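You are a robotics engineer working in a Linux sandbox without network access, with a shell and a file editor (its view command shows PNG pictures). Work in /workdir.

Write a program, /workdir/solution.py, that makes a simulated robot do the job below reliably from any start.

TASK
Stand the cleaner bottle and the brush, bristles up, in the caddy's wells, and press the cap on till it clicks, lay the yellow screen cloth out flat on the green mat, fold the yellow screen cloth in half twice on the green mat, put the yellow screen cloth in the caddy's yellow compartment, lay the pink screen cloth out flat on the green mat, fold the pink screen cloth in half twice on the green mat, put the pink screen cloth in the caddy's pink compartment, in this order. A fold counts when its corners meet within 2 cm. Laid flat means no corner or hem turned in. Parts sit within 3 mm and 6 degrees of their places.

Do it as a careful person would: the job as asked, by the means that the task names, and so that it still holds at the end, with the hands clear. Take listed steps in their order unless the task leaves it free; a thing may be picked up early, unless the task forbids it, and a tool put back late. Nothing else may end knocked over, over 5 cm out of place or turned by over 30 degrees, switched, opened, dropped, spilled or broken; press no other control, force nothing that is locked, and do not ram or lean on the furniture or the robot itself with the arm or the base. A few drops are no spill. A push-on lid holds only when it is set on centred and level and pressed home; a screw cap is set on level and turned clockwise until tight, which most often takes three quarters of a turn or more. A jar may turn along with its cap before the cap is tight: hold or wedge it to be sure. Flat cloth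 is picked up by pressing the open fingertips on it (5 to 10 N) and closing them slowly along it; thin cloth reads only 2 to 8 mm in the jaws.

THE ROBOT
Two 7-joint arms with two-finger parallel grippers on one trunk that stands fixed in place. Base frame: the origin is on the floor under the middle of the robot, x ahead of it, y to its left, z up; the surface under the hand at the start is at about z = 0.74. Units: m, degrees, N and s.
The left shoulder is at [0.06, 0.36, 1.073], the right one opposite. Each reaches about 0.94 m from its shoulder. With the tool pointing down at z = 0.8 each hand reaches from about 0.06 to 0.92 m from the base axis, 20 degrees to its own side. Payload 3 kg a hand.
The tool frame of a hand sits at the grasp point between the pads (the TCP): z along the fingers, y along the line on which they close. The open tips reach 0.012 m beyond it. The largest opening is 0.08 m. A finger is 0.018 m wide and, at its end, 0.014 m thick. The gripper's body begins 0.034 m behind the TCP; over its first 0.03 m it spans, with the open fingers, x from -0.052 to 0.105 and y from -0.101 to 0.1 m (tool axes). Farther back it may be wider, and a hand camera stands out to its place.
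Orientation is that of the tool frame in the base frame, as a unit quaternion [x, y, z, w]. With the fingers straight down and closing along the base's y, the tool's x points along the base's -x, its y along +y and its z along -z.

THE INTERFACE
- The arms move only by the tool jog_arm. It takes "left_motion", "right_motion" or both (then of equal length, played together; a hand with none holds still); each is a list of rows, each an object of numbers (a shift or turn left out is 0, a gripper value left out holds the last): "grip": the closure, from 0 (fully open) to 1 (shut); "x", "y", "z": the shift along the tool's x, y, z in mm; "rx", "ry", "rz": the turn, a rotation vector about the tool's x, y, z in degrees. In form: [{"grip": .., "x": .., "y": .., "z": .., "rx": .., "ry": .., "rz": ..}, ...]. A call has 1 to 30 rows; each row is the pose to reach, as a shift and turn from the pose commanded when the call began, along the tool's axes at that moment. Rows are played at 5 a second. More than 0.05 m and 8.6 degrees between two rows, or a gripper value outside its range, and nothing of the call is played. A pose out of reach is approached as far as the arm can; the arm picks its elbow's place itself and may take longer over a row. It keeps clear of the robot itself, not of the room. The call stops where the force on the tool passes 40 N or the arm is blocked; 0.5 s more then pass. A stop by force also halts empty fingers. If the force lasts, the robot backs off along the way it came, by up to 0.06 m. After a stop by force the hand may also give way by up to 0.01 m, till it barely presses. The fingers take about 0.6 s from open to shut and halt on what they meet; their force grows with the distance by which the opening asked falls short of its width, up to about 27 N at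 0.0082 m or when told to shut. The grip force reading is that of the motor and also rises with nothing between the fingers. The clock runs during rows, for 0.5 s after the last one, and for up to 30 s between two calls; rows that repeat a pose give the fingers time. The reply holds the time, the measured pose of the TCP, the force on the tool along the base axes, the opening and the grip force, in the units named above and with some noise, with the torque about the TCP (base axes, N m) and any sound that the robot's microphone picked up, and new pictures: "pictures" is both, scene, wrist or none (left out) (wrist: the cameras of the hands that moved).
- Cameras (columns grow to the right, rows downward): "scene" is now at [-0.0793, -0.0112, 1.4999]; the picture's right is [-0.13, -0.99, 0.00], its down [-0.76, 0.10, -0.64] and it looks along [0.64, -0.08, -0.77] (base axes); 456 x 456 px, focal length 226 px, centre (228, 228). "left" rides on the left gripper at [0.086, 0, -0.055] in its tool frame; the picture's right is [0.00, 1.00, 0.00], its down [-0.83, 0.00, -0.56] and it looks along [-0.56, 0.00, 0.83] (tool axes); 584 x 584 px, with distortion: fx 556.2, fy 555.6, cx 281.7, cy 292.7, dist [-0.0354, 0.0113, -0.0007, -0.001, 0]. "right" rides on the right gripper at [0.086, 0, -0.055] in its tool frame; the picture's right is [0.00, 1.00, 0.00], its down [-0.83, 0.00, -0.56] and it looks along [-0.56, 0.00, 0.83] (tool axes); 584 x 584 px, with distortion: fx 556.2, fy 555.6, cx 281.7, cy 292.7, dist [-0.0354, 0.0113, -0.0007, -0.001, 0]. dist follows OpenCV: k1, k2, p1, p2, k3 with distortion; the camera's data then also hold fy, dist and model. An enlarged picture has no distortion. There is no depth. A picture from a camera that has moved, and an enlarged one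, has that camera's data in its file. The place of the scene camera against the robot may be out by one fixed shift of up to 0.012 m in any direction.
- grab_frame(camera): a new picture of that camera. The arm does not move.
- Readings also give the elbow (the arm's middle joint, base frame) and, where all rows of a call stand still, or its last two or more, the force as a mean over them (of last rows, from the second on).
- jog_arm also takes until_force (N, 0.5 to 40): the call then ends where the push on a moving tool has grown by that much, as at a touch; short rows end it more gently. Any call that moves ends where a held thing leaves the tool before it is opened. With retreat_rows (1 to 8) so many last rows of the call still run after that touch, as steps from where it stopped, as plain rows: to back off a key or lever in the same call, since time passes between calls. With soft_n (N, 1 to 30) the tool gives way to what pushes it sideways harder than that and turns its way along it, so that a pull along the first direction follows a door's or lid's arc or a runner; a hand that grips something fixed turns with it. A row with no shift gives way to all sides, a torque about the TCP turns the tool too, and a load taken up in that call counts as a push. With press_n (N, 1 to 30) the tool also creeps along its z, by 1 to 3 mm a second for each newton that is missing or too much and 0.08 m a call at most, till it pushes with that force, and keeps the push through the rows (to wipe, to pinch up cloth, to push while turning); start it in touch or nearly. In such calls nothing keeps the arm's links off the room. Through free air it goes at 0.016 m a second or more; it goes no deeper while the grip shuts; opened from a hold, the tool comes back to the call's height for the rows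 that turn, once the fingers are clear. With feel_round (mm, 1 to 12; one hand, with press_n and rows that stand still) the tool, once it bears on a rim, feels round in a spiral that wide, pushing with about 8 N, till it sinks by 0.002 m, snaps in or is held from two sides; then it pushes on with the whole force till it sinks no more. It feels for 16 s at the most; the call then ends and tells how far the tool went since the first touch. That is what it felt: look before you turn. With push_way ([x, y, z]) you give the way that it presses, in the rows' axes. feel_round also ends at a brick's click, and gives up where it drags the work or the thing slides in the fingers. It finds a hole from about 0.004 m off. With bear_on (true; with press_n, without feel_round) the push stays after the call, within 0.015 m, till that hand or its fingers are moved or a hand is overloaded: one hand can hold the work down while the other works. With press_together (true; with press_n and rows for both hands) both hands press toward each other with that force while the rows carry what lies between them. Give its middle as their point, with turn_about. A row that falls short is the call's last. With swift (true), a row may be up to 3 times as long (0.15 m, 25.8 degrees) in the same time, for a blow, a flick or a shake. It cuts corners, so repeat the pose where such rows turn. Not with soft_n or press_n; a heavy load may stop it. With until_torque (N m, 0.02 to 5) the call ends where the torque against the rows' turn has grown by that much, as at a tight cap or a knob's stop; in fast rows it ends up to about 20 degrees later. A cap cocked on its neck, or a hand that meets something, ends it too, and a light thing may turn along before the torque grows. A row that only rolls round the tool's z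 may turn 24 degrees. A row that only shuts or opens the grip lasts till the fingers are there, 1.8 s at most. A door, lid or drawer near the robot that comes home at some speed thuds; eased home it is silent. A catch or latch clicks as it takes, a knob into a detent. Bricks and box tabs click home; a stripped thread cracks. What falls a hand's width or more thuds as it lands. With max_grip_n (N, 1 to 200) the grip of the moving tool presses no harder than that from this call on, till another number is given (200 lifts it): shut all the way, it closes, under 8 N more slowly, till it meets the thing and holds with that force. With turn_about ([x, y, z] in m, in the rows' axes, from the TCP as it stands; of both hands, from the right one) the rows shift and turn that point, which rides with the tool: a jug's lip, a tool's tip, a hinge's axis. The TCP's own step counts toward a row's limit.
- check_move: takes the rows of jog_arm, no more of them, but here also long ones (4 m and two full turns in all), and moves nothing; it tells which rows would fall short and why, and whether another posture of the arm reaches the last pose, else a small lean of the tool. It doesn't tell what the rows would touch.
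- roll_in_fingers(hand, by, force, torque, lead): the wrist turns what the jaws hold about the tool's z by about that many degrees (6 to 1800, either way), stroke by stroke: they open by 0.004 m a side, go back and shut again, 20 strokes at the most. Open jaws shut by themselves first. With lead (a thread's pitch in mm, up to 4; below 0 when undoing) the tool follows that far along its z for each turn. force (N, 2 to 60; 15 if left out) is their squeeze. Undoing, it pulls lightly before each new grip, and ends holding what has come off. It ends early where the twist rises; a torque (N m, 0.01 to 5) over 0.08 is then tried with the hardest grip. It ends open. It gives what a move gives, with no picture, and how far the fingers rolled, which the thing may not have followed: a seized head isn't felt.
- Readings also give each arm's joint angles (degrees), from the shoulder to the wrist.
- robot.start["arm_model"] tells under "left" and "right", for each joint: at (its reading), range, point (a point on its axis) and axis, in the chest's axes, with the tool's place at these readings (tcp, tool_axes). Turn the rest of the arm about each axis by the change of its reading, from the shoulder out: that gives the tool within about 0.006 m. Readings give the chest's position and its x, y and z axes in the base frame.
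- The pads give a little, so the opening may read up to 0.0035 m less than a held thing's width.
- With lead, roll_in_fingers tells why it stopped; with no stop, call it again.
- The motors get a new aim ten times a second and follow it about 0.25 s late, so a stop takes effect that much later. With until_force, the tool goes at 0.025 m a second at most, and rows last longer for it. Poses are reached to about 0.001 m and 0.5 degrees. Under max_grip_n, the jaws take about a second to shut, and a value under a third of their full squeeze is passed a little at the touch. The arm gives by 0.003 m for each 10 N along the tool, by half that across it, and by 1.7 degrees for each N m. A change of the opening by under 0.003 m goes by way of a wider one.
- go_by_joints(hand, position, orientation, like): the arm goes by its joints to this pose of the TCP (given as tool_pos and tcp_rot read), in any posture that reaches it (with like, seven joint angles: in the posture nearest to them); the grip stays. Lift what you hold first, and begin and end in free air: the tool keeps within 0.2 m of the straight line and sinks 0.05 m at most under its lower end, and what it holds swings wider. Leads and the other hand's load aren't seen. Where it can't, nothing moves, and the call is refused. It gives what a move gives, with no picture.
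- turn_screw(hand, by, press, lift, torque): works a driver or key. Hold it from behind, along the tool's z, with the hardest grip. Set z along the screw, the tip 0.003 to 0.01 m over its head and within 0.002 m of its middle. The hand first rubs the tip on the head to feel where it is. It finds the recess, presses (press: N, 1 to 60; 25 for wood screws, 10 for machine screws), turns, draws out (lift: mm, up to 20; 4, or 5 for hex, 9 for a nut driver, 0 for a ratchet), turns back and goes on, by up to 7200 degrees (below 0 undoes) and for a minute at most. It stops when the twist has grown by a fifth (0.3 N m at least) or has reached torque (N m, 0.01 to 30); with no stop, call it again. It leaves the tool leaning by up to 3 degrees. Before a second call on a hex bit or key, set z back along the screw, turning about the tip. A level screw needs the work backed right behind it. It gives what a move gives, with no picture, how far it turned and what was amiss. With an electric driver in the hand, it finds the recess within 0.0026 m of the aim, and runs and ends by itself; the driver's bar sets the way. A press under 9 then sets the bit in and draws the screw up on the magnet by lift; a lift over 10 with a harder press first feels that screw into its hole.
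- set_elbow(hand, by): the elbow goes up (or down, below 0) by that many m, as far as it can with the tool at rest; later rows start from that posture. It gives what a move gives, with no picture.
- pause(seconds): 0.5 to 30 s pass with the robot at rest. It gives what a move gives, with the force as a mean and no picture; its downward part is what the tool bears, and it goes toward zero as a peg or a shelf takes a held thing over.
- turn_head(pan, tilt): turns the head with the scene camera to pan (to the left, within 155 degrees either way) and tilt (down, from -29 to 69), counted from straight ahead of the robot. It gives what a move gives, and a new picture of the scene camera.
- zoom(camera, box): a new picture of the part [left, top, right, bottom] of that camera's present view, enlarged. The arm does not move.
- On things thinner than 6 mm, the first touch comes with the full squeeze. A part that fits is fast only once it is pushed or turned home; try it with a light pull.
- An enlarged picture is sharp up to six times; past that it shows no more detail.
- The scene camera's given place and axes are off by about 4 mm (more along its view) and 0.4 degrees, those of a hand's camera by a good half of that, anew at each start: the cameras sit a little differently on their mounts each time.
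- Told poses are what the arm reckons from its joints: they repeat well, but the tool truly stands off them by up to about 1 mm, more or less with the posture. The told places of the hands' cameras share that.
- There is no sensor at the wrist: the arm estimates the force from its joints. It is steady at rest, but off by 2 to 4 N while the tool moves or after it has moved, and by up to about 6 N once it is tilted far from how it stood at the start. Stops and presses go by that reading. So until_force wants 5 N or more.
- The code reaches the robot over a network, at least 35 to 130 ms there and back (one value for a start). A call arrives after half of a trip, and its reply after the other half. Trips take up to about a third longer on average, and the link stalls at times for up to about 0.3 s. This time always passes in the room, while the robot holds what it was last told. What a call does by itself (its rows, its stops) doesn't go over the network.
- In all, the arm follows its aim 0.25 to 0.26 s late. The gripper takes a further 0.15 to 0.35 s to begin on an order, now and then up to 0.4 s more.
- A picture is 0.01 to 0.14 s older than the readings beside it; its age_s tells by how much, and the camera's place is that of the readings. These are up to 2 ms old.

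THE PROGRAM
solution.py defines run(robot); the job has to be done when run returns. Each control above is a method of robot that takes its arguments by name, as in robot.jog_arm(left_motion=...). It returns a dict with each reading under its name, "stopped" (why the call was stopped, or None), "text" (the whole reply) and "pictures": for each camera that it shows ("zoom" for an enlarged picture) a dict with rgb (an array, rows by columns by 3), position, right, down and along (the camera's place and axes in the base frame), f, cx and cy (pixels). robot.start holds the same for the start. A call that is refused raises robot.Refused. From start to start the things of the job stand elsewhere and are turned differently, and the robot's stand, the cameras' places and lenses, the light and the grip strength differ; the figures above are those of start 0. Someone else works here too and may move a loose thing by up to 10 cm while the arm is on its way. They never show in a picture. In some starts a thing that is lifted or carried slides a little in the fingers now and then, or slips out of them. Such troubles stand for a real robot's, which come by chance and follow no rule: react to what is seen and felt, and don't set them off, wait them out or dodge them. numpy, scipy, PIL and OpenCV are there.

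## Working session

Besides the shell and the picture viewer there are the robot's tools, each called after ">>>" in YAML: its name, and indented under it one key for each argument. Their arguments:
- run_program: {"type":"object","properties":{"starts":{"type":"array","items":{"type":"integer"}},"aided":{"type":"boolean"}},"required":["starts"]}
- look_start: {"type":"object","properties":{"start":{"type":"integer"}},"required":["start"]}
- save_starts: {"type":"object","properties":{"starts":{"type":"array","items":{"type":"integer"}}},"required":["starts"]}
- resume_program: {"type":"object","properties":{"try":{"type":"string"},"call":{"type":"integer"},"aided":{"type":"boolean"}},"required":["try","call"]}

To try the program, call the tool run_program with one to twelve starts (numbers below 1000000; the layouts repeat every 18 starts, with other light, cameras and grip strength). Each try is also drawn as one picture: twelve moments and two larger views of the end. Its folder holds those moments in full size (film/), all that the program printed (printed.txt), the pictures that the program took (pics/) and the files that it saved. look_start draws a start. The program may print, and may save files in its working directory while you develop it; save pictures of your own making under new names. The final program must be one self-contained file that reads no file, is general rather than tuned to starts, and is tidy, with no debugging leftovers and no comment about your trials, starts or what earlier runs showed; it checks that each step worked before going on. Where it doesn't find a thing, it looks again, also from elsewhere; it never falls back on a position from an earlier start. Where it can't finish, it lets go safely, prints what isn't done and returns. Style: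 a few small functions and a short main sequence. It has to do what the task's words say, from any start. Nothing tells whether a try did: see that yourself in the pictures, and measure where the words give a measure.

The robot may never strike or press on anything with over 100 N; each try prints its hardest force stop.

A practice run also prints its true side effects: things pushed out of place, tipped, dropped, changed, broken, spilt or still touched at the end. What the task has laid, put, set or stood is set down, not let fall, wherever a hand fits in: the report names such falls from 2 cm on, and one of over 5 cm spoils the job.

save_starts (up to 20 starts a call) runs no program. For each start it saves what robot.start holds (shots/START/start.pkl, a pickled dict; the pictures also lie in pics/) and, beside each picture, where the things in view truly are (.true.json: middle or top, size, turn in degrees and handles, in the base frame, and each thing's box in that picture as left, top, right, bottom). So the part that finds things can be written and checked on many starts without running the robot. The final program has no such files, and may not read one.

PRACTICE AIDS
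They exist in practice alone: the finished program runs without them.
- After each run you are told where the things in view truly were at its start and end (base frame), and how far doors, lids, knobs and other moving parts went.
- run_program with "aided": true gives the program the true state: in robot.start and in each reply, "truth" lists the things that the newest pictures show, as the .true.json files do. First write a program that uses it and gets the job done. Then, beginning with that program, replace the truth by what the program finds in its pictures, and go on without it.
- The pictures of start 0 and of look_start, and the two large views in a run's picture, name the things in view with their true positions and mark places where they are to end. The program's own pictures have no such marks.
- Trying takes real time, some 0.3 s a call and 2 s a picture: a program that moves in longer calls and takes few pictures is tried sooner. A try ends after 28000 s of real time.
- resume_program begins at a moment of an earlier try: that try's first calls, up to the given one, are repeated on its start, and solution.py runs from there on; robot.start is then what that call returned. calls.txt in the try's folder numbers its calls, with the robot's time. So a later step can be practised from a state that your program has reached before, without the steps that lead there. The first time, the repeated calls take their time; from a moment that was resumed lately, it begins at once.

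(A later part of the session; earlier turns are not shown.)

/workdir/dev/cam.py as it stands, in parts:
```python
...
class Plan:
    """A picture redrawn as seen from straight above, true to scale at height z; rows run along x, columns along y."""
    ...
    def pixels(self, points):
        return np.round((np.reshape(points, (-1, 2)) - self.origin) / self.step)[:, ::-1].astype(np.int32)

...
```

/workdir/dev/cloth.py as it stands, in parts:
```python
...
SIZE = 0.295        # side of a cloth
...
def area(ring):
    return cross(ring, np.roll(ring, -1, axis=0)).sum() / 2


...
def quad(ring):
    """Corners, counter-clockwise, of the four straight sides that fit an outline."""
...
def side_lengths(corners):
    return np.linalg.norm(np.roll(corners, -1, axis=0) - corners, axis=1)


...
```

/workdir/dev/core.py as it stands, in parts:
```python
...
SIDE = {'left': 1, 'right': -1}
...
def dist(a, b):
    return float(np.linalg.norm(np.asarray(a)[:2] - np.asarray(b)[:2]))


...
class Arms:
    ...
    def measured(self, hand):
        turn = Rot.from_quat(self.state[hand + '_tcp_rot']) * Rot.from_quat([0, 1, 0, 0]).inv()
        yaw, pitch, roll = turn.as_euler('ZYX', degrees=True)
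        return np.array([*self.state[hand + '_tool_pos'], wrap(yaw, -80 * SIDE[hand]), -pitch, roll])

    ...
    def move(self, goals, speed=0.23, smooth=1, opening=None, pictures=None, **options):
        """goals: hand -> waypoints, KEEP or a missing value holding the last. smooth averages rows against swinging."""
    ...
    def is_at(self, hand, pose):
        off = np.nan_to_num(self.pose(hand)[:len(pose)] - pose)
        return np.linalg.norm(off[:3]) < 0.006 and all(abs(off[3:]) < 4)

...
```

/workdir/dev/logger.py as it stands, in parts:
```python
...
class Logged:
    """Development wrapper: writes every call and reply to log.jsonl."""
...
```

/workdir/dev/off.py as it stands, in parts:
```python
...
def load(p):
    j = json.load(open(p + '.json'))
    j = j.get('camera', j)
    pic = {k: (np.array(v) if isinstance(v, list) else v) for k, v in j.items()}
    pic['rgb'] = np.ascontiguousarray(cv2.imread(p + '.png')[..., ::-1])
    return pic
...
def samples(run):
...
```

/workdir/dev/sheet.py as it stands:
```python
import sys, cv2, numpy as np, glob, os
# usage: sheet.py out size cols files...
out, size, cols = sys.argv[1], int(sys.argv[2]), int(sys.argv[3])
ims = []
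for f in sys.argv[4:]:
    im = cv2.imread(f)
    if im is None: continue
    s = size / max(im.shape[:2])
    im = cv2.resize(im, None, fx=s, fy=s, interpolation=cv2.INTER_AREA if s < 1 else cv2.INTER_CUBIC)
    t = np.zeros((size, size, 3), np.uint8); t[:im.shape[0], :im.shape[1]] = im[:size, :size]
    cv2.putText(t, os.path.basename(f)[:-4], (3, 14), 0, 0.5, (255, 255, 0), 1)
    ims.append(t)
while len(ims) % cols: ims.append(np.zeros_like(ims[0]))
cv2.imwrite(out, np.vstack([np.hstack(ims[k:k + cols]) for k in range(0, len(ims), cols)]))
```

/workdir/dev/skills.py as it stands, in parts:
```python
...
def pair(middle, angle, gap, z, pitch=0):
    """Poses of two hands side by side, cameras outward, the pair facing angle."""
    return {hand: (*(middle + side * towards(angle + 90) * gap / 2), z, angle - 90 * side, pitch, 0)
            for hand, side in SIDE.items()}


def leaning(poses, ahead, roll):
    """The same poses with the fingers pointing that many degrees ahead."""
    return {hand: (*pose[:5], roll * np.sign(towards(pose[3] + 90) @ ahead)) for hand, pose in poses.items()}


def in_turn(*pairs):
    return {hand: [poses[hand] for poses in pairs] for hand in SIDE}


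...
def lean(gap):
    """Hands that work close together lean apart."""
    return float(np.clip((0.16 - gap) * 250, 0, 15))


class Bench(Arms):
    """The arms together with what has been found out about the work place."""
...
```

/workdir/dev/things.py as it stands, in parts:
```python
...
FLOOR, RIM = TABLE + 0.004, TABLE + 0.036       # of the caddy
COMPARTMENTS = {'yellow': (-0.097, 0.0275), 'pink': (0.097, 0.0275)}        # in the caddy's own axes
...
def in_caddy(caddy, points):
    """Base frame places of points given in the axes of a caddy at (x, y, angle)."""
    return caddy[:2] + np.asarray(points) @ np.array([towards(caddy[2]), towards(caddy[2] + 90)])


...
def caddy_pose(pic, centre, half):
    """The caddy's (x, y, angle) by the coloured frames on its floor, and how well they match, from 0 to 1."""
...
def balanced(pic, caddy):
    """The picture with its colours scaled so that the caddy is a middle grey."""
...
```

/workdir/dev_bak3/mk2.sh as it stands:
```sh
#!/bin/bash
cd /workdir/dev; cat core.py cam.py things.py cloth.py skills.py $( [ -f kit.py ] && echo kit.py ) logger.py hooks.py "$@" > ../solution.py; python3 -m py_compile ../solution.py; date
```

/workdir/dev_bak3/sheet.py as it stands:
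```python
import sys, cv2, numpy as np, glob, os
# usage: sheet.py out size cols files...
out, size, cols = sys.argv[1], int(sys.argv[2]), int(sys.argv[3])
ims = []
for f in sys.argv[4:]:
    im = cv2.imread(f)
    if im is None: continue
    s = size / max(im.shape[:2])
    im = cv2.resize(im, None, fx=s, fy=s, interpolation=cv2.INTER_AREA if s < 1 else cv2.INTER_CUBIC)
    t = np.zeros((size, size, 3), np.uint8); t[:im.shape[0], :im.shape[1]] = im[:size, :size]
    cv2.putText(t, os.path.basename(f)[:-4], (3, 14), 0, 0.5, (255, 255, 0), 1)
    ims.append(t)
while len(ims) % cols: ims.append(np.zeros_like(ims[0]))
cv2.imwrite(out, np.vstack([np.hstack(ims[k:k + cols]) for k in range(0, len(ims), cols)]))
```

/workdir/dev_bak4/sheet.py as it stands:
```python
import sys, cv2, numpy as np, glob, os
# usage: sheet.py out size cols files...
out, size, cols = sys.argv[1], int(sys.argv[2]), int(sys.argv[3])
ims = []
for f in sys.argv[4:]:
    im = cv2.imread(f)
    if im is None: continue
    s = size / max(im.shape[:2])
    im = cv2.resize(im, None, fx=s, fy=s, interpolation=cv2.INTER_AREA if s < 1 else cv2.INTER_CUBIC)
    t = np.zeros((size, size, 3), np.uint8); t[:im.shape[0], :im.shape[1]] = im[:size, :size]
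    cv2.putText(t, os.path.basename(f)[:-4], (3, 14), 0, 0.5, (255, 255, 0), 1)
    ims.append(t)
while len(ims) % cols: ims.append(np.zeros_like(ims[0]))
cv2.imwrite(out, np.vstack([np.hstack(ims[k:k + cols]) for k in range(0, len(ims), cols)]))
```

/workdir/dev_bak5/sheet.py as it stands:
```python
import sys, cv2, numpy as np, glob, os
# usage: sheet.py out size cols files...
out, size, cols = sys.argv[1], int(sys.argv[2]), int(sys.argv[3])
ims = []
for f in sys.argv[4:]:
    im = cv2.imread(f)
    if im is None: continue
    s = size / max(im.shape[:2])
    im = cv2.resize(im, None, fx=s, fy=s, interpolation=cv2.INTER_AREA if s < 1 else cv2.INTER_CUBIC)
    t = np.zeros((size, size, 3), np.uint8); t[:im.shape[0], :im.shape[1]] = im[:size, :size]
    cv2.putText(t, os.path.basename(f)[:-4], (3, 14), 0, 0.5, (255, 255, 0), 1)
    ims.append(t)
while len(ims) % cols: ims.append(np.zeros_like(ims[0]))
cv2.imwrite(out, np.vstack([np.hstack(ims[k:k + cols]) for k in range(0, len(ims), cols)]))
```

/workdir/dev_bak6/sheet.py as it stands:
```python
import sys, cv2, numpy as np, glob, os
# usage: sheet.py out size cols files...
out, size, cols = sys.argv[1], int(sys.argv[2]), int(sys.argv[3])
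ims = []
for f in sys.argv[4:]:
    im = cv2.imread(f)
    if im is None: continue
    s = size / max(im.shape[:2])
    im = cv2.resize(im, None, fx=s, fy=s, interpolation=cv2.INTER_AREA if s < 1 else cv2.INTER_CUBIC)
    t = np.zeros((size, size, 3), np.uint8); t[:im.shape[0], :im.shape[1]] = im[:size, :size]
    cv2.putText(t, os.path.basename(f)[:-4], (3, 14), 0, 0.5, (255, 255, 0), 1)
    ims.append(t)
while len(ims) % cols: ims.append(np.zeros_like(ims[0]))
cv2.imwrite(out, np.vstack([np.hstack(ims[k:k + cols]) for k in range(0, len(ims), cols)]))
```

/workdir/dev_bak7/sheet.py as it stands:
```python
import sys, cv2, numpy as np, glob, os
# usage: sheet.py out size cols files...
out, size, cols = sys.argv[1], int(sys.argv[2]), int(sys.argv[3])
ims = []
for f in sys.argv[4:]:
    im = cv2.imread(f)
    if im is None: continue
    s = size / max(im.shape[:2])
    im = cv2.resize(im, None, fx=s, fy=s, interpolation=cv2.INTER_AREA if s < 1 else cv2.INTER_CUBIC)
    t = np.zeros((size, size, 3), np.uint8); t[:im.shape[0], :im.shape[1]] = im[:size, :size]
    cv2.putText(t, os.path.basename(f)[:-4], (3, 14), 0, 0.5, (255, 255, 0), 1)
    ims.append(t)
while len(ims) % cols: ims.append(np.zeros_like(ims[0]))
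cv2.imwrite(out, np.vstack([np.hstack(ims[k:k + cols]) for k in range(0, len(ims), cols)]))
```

```bash
cd /workdir; ls runs/068_start63/pics | tail -8; ls runs/068_start70/pics | tail -8
```

```text
537_left.json
537_left.png
537_right.json
537_right.png
538_left.json
538_left.png
538_right.json
538_right.png
430_left.json
430_left.png
430_right.json
430_right.png
431_left.json
431_left.png
431_right.json
431_right.png
```

```bash
cd /workdir; cat dev/off.py; for s in 63 70; do tail -45 runs/068_start$s/log.jsonl | python3 -c "
import sys,json
for l in sys.stdin:
    d=json.loads(l)
    if 'note' in d: print(d['n'],d['note'][:110])
    elif d.get('pics'): print(d['n'],d['call'],d['pics'])
"; done; ls runs/068_start63/pics | grep png | tail -30 | tr '\n' ' '
```

```text
import json, sys, glob, os
from itertools import combinations
exec(open('/workdir/dev/core.py').read()); DEBUG = True
exec(open('/workdir/dev/cam.py').read())
def load(p):
    j = json.load(open(p + '.json'))
    j = j.get('camera', j)
    pic = {k: (np.array(v) if isinstance(v, list) else v) for k, v in j.items()}
    pic['rgb'] = np.ascontiguousarray(cv2.imread(p + '.png')[..., ::-1])
    return pic
exec(open('/workdir/dev/cloth.py').read()); exec(open('/workdir/dev/things.py').read())
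def samples(run):
    for d in sorted(glob.glob(f'/workdir/runs/{run}_start*')):
        for l in open(d + '/log.jsonl'):
            j = json.loads(l)
            if j.get('note', '').startswith('seen'):
                w = j['note'].split(' ', 6); n = int(w[1])
                try: K = np.array(eval(w[6][:w[6].index(']]') + 2]))
                except Exception: continue
                yield d.split('_start')[1] + '.' + str(n), w[2], np.load(f'{d}/ring{n}.npy'), K
451 grab_frame ['right']
455 grab_frame ['right']
457 grab_frame ['right']
458 grab_frame ['scene']
458 now shut 13 [[-7,0,-3],[4,-6,0],[4,1,2],[-1,4,2]] top 0.761 [(0, 278, 79.5), (0, 10, 4.5)]
458 packet 0.0045
461 grab_frame ['scene']
461 now over 28 [[-17,1,-1],[-2,-3,-3],[10,2,-4],[10,0,7]] top 0.939 [(-1, 278, 79.5), (-1, 188, 4.3)]
461 over 0.0043 0.0
463 grab_frame ['right']
464 grab_frame ['scene']
464 now laid 10 [[-4,3,-4],[1,-3,0],[4,-1,2],[0,1,2]] top 0.776 [(-1, 278, 79.5), (4, 13, 4.3)]
467 jog_arm ['right']
468 grab_frame ['scene']
468 now stowed 11 [[-5,3,-4],[1,-3,0],[4,-1,2],[-1,1,2]] top 0.761 [(-2, 278, 79.5), (1, 371, 80.0)]
469 jog_arm ['right']
470 jog_arm ['right', 'left']
473 jog_arm ['right', 'left']
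474 jog_arm ['right', 'left']
475 jog_arm ['right', 'left']
476 jog_arm ['right', 'left']
478 jog_arm ['right']
479 jog_arm ['right', 'left']
480 jog_arm ['right', 'left']
481 jog_arm ['right', 'left']
482 jog_arm ['right', 'left']
483 jog_arm ['right', 'left']
344 grab_frame ['right']
348 grab_frame ['right']
350 grab_frame ['right']
351 grab_frame ['scene']
351 now shut 14 [[5,2,1],[-3,5,1],[-7,-1,-2],[6,-6,0]] top 0.765 [(1, 278, 79.6), (5, 9, 7.2)]
351 packet 0.0072
354 grab_frame ['scene']
354 now over 30 [[9,4,-2],[11,0,9],[-17,-5,-2],[-2,0,-5]] top 0.943 [(0, 278, 79.6), (1, 187, 5.0)]
354 over 0.005 0.0
356 grab_frame ['right']
357 grab_frame ['scene']
357 now laid 9 [[4,0,1],[-2,-3,3],[-4,3,-3],[3,0,-1]] top 0.779 [(2, 278, 79.6), (4, 14, 6.0)]
362 jog_arm ['right']
363 grab_frame ['scene']
363 now stowed 9 [[4,0,1],[-2,-2,3],[-4,3,-2],[3,0,0]] top 0.765 [(1, 278, 79.6), (2, 370, 80.0)]
364 jog_arm ['right']
365 jog_arm ['right', 'left']
368 jog_arm ['right', 'left']
369 jog_arm ['right', 'left']
370 jog_arm ['right', 'left']
371 jog_arm ['right', 'left']
373 jog_arm ['right']
374 jog_arm ['right', 'left']
375 jog_arm ['right', 'left']
376 jog_arm ['right', 'left']
377 jog_arm ['right', 'left']
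378 jog_arm ['right', 'left']
510_right.png 512_right.png 513_scene.png 516_scene.png 518_right.png 519_scene.png 522_right.png 523_scene.png 524_right.png 525_left.png 525_right.png 528_left.png 528_right.png 529_left.png 529_right.png 530_left.png 530_right.png 531_left.png 531_right.png 533_right.png 534_left.png 534_right.png 535_left.png 535_right.png 536_left.png 536_right.png 537_left.png 537_right.png 538_left.png 538_right.png 
```

```bash
cd /workdir; ls runs/068_start70/pics | grep png | tail -28 | tr '\n' ' '; python3 dev/sheet.py view/a.png 450 4 runs/068_start63/pics/522_right.png runs/068_start63/pics/524_right.png runs/068_start70/pics/415_right.png runs/068_start70/pics/417_right.png
```

```text
404_scene.png 407_scene.png 409_right.png 410_scene.png 415_right.png 416_scene.png 417_right.png 418_left.png 418_right.png 421_left.png 421_right.png 422_left.png 422_right.png 423_left.png 423_right.png 424_left.png 424_right.png 426_right.png 427_left.png 427_right.png 428_left.png 428_right.png 429_left.png 429_right.png 430_left.png 430_right.png 431_left.png 431_right.png 
```

View /workdir/view/a.png

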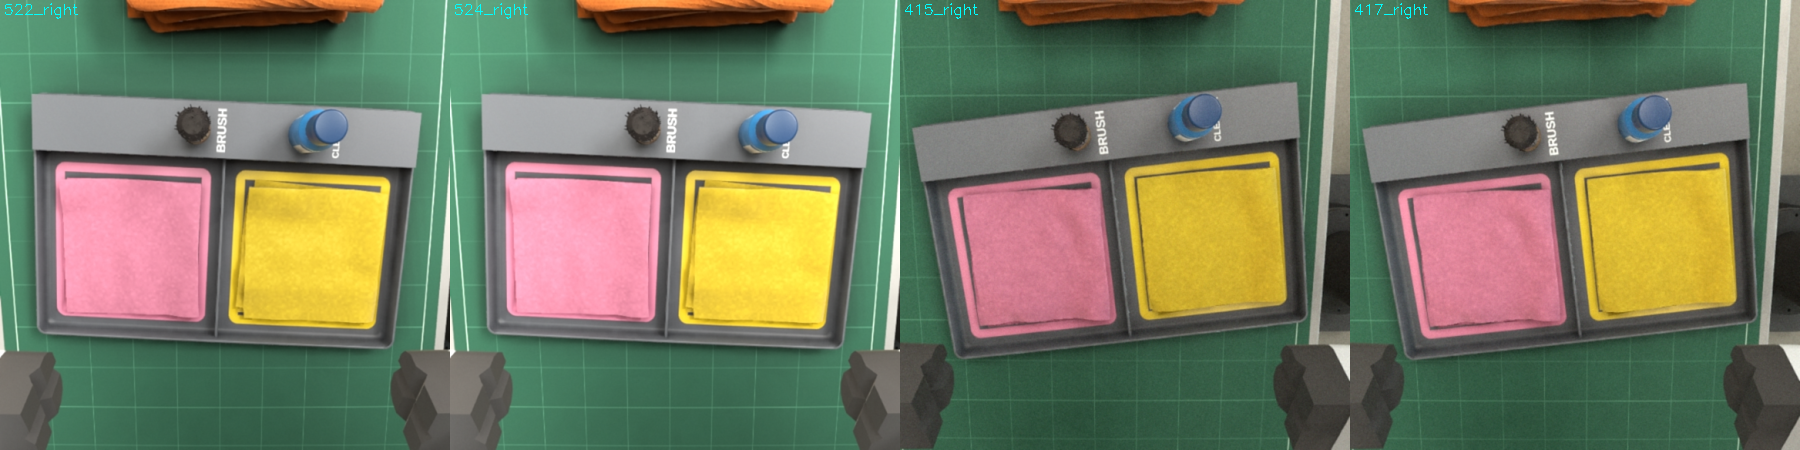

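```bash
cd /workdir; cat > /tmp/t1.py <<'E'
exec(open('/workdir/dev/off.py').read())
ims=[]
for p in ['runs/068_start63/pics/522_right','runs/068_start70/pics/415_right']:
    pic=load(p); c,m=caddy_pose(pic,np.array([0.62,-0.28]),0.3); print(c,m)
    for nm,pp in (('bal',balanced(pic,c)),('raw',pic)):
        plan=Plan(pp,c,0.28,FLOOR+0.004)
        for name in COMPARTMENTS:
            u,v=plan.pixels(in_caddy(c,COMPARTMENTS[name]))[0]
            r,g,b=plan.rgb[v-20:v+20,u-20:u+20].reshape(-1,3).mean(0); print(nm,name,round(r),round(g),round(b),'rg',round((r-g)/(r+g),3),'bg',round((b-g)/(b+g),3),'rb',round((r-b)/(r+b),3))
E
python3 /tmp/t1.py
```

```text
[ 0.6037407  -0.29706341 -2.56188818] 1.0
bal yellow 124 155 66 rg -0.11 bg -0.401 rb 0.305
bal pink 125 110 177 rg 0.064 bg 0.236 rb -0.174
raw yellow 252 219 68 rg 0.068 bg -0.529 rb 0.576
raw pink 253 155 181 rg 0.238 bg 0.077 rb 0.164
[ 0.58029597 -0.19044024  6.37130402] 1.0
bal yellow 119 156 59 rg -0.135 bg -0.449 rb 0.334
bal pink 118 107 171 rg 0.047 bg 0.231 rb -0.186
raw yellow 216 184 50 rg 0.082 bg -0.57 rb 0.623
raw pink 213 125 145 rg 0.259 bg 0.072 rb 0.191
```

```bash
cd /workdir; cp -r dev dev_bak8; cat dev/mk2.sh; cat > dev/q1.py <<'E'

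def run(robot):
    robot = Logged(robot); bench = Bench(robot)
    for gap, z in ((0.118, 0.85), (0.267, 0.97), (0.267, 1.04)):
        for roll in (0, -20, -35):
            out = []
            for x in (0.34, 0.27, 0.24, 0.21, 0.18):
                poses = leaning(pair(np.array([x, 0.06]), 0, gap, z, lean(gap)), np.array([1, 0]), roll)
                r = bench.move(in_turn(poses))
                out.append(f"{x}:" + '/'.join(f"{np.linalg.norm(bench.measured(h)[:3] - poses[h][:3]) * 1000:.0f}" for h in SIDE) + ('S' if r['stopped'] else ''))
                if not all(bench.is_at(h, poses[h]) for h in SIDE): break
            print(gap, z, roll, ' '.join(out), [np.round(bench.state[h + '_joint angles']).astype(int).tolist() for h in SIDE])
            bench.move(in_turn(pair(np.array([0.42, 0.06]), 0, gap, z, lean(gap))))
E
bash dev/mk2.sh q1.py; grep -h '"mat' runs/068_start6[0-9]/log.jsonl | cut -c1-60 | head -3; python3 - <<'E'
import json,glob
MATS = {0:(.657,-.225),1:(.557,-.075),2:(.657,-.175),3:(.607,-.075),4:(.607,-.125),5:(.707,-.075),6:(.657,-.125),7:(.507,-.075),8:(.657,-.175),9:(.607,-.125),10:(.607,-.025),11:(.607,-.125),12:(.657,-.025),13:(.707,-.075),14:(.557,-.075),15:(.657,-.075),16:(.607,-.025),17:(.557,-.175)}
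for d in sorted(glob.glob('/workdir/runs/068_start*')):
    s=int(d.split('start')[1])
    for l in open(d+'/log.jsonl'):
        if l.startswith('{"note": "mat'):
            m=eval(json.loads(l)['note'][4:]); print(s, round((m[0]-MATS[s%18][0]+.25)*1000), end=' | ')
E
```

```text
#!/bin/bash
cd /workdir/dev; cat core.py cam.py things.py cloth.py skills.py fold.py kit.py logger.py hooks.py "$@" > ../solution.py; python3 -m py_compile ../solution.py; date
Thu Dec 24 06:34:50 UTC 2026
{"note": "mat [0.411, 0.905, 0.459]", "n": 4}
{"note": "mat [0.255, 0.748, 0.509]", "n": 4}
{"note": "mat [0.414, 0.908, 0.406]", "n": 4}
60 4 | 61 -2 | 62 7 | 63 4 | 64 0 | 65 2 | 66 4 | 67 1 | 68 3 | 69 4 | 70 4 | 71 4 | 
```

>>> run_program:
  starts: [7]
  aided: true

```text
start 7: the program ran to its end; ended at 74 s after 52 calls; force stops 0; side effects: none; picture: runs/069_start7/film.png
truly, at the start (base frame, m): cleaning caddy middle [0.521, -0.233, 0.758], turned -89.0 degrees; screen cleaner bottle middle [0.471, -0.234, 0.803], turned -89.0 degrees; dusting brush middle [0.57, -0.172, 0.791], turned -89.0 degrees; bottle cap middle [0.375, -0.17, 0.76], turned 91.0 degrees; yellow screen cloth middle [0.388, 0.358, 0.758], its own corners [[0.328, 0.289, 0.741], [0.377, 0.364, 0.741], [0.434, 0.458, 0.741], [0.471, 0.385, 0.753]], 21% lying open; green mat top [0.507, -0.075, 0.74], turned -90.0 degrees; caddy's yellow compartment top [0.424, -0.207, 0.744], turned -89.0 degrees; pink screen cloth middle [0.702, 0.387, 0.757], its own corners [[0.633, 0.277, 0.742], [0.615, 0.44, 0.741], [0.643, 0.466, 0.742], [0.766, 0.389, 0.741]], 38% lying open; caddy's pink compartment top [0.618, -0.204, 0.744], turned -89.0 degrees
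truly, at the end (base frame, m): cleaning caddy middle [0.521, -0.233, 0.758], turned -89.0 degrees; screen cleaner bottle middle [0.471, -0.234, 0.803], turned -89.0 degrees; dusting brush middle [0.57, -0.172, 0.791], turned -89.0 degrees; bottle cap middle [0.375, -0.17, 0.76], turned 91.0 degrees; yellow screen cloth middle [0.388, 0.358, 0.758], its own corners [[0.328, 0.289, 0.741], [0.377, 0.364, 0.741], [0.434, 0.458, 0.741], [0.471, 0.385, 0.753]], 21% lying open; green mat top [0.507, -0.075, 0.74], turned -90.0 degrees; caddy's yellow compartment top [0.424, -0.207, 0.744], turned -89.0 degrees; pink screen cloth middle [0.702, 0.387, 0.757], its own corners [[0.633, 0.277, 0.742], [0.615, 0.44, 0.741], [0.643, 0.466, 0.742], [0.766, 0.389, 0.741]], 38% lying open; caddy's pink compartment top [0.618, -0.204, 0.744], turned -89.0 degrees
0.118 0.85 0 0.34:1/1 0.27:1/1 0.24:1/1 0.21:0/0 0.18:26/0 [[1, -44, 81, 174, 90, 44, -91], [43, 0, 33, 164, 26, 6, -40]]
0.118 0.85 -20 0.34:1/0 0.27:1/2 0.24:1/1 0.21:1/2 0.18:1/2 [[39, -14, 21, 173, 54, 35, -81], [-13, 6, 80, 158, 41, 25, -63]]
0.118 0.85 -35 0.34:1/1 0.27:1/2 0.24:23/2 [[23, 2, 15, 156, 35, 53, -84], [-11, 20, 61, 146, 24, 42, -62]]
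0.267 0.97 0 0.34:2/1 0.27:2/1 0.24:2/1 0.21:8/2 0.18:35/1 [[-9, -99, 61, 174, 62, 102, -94], [30, -44, 43, 166, 35, 55, -49]]
0.267 0.97 -20 0.34:0/1 0.27:1/2 0.24:1/2 0.21:1/2 0.18:1/1 [[-14, -83, 57, 169, 54, 108, -95], [19, -36, 41, 160, 41, 69, -61]]
0.267 0.97 -35 0.34:1/1 0.27:1/2 0.24:1/1 0.21:0/1 0.18:0/1 [[-27, -72, 62, 163, 51, 115, -102], [7, -28, 45, 154, 43, 80, -67]]
0.267 1.04 0 0.34:0/1 0.27:0/1 0.24:1/2 0.21:1/2 0.18:1/2 [[5, -91, 40, 171, 41, 98, -79], [20, -58, 44, 159, 38, 74, -55]]
0.267 1.04 -20 0.34:1/1 0.27:0/2 0.24:0/1 0.21:0/2 0.18:1/2 [[-7, -74, 40, 163, 39, 106, -87], [10, -47, 42, 153, 41, 86, -63]]
0.267 1.04 -35 0.34:1/1 0.27:1/2 0.24:1/2 0.21:1/2 0.18:1/2 [[-17, -62, 44, 158, 38, 114, -92], [0, -39, 45, 148, 44, 97, -68]]
```

```bash
cd /workdir; cat dev/kinks.py dev/tucks.py dev/folds.py dev/tl.py; cat > dev/cor.py <<'E'
import sys; exec(open('/workdir/dev/off.py').read())
rows=[]
for tag,name,ring,K in samples(sys.argv[1]):
    if area(ring)<0.93*SIZE**2: continue
    Q=quad(ring); s=side_lengths(Q)
    if s.min()<0.284: continue
    for q in Q:
        k=K[np.argmin(np.linalg.norm(K[:,:2]-q,axis=1))]
        rows.append((np.linalg.norm(ring-q,axis=1).min()*1000, dist(k,q)*1000, (k[2]-0.741)*1000, tag))
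R=np.array([r[:3] for r in rows])
for lo,hi in ((0,3),(3,4),(4,5),(5,6),(6,7),(7,8),(8,9),(9,10),(10,11),(11,12),(12,14),(14,17),(17,40)):
    m=(R[:,0]>=lo)&(R[:,0]<hi)
    print(lo,hi,m.sum(),' '.join(f'{a:.0f}/{b:.0f}' for a,b in R[m][:22,1:]))
E
python3 dev/cor.py 068
```

```text
"""kinks.py RUN... : last near-flat look of each cloth: per own corner (distance from the fitted square's corner, height)"""
import sys
exec(open('/workdir/dev/off.py').read())
for run in sys.argv[1:]:
    by = {}
    for tag, name, ring, K in samples(run):
        if area(ring) / SIZE ** 2 < 0.9: continue
        Q = quad(ring)
        by.setdefault((tag.split('.')[0], name), []).append(tag.split('.')[1] + ':' + ','.join(
            ('.' if np.linalg.norm(Q - k[:2], axis=1).min() < 0.007 and k[2] < 0.747 else f'{np.linalg.norm(Q - k[:2], axis=1).min() * 1000:.0f}^{(k[2] - TABLE) * 1000:.0f}') for k in K))
    for k, v in by.items(): print(run, k[0], k[1][0], ' '.join(v[:2] + v[2:][-3:]))
"""tucks.py RUN... : per look, how deep each true corner lies inside the outline (near-right, far-right, far-left, near-left)"""
import sys
exec(open('/workdir/dev/off.py').read())
for run in sys.argv[1:]:
    for d in sorted(glob.glob(f'/workdir/runs/{run}_start*')):
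        out = []; acts = {}; draws = {}; last = None
        notes = [json.loads(l)['note'] for l in open(d + '/log.jsonl') if l.startswith('{"note')]
        for t in notes:
            if t.startswith('act'): last = int(t.split()[1]); acts[last] = ' '.join(t.split()[2:])
            if t.startswith('draw'): V = json.loads(t[5:]); acts[last] += '[' + ' '.join(f'{k[0]}{v * (1000 if v < 1 else 1):g}' for k, v in V.items() if k in ('h', 'loose', 'tilt', 'fwd')) + ']'
            if t.startswith('down'): acts[last] += 'F' if eval(t[t.rindex('['):])[0] < 0 else 'N'
        for t in notes:
            if not t.startswith('seen'): continue
            w = t.split(' ', 6); n = int(w[1])
            try: K = np.array(eval(w[6][:w[6].index(']]') + 2]))
            except Exception: continue
            ring = np.load(f'{d}/ring{n}.npy'); a = area(ring) / SIZE ** 2
            if a < 0.74: continue
            c = K[:, :2].mean(0); order = np.argsort([wrap(heading(k[:2] - c), 0) for k in K])
            out.append(f"{n}:{a:.2f}" + str([round(depth_in(ring, K[i]) * 1000) for i in order]).replace(' ', '') + acts.get(n, ''))
        if out: print(d.split('runs/')[1], ' '.join(out))
"""folds.py RUN starts... : the truth after each fold"""
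import sys, json, re, numpy as np
run = sys.argv[1]
for s in sys.argv[2:]:
    N = [json.loads(l) for l in open(f'/workdir/runs/{run}_start{s}/log.jsonl') if l.startswith('{"note')]
    act, extra, prev = None, [], ''
    for d in N:
        t = d['note']; w = t.split()
        if t.startswith('act'): act, extra, n0, k = (w + [''])[2], [], d['n'], w[1]
        elif t.startswith(('held', 'MISS', 'packet')): extra.append(w[0][0] + ','.join(str(round(float(x) * 1000, 1)) for x in w[1:3] if x[0] == '0'))
        elif t.startswith('now'): extra.append(w[1] + w[2])
        elif t.startswith('draw'): extra.append(t[5:].replace('"', '').replace(' ', ''))
        elif t.startswith('shape'):
            if act in ('fold1', 'fold2', 'take'):
                print(f'{s}.{k}', n0, act, ' '.join(extra), '->', ' '.join(w[3:]).replace(', ', ','))
            act = None
"""tl.py RUN starts... : compact timeline of looks and acts"""
import sys, json, re
run = sys.argv[1]
for s in sys.argv[2:]:
    out = []
    for l in open(f'/workdir/runs/{run}_start{s}/log.jsonl'):
        if not l.startswith('{"note'): continue
        t = json.loads(l)['note']
        if t.startswith('seen'):
            m = re.match(r'seen (\d+) (\w+) +(\S*) ?a(\S+) m(\d+)', t); out.append(f"{m[1]}{m[2][0]}:{m[4][1:] if m[4][0]=='0' else m[4]}/{m[5]}")
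        elif t.startswith('act'): out[-1:] = [out[-1] + '>' + ' '.join(t.split()[2:])] if out else []
        elif t.startswith(('MISS', 'LOST')): out.append(t[:4] + '(' + ','.join(str(round(float(x) * 1000, 1)) for x in t.split()[1:]) + ')')
    print(s, ' '.join(out))
0 3 124 5/0 5/0 1/0 1/0 0/0 5/0 0/3 6/1 3/0 6/2 4/0 7/2 7/0 5/2 3/0 5/2 4/0 8/2 3/0 8/1 3/0 5/1
3 4 61 2/0 6/0 4/0 4/0 7/0 7/0 1/0 11/2 3/0 2/0 8/0 5/7 3/7 3/1 4/1 6/0 3/0 4/1 5/7 8/0 7/0 4/0
4 5 46 2/0 4/0 2/0 1/0 4/0 3/0 8/0 7/0 7/2 2/0 8/2 9/3 6/1 7/0 5/1 7/7 8/0 9/7 4/0 5/0 6/0 2/0
5 6 20 3/0 8/0 8/0 4/0 6/0 4/0 8/0 8/0 12/15 9/8 5/0 4/0 6/0 7/0 4/0 4/0 4/0 7/4 8/4 7/0
6 7 17 6/1 4/0 6/1 4/0 9/0 3/0 4/0 7/1 6/2 9/8 6/0 6/2 9/1 6/0 6/0 6/0 11/7
7 8 6 11/2 9/13 8/1 12/13 10/0 8/0
8 9 2 11/0 15/20
9 10 0 
10 11 0 
11 12 0 
12 14 1 24/0
14 17 2 32/0 25/0
17 40 21 30/0 30/0 27/0 27/0 27/0 27/0 27/0 28/0 29/0 28/0 27/0 27/0 28/0 29/0 30/0 32/0 38/0 31/20 28/0 28/0 27/0
```

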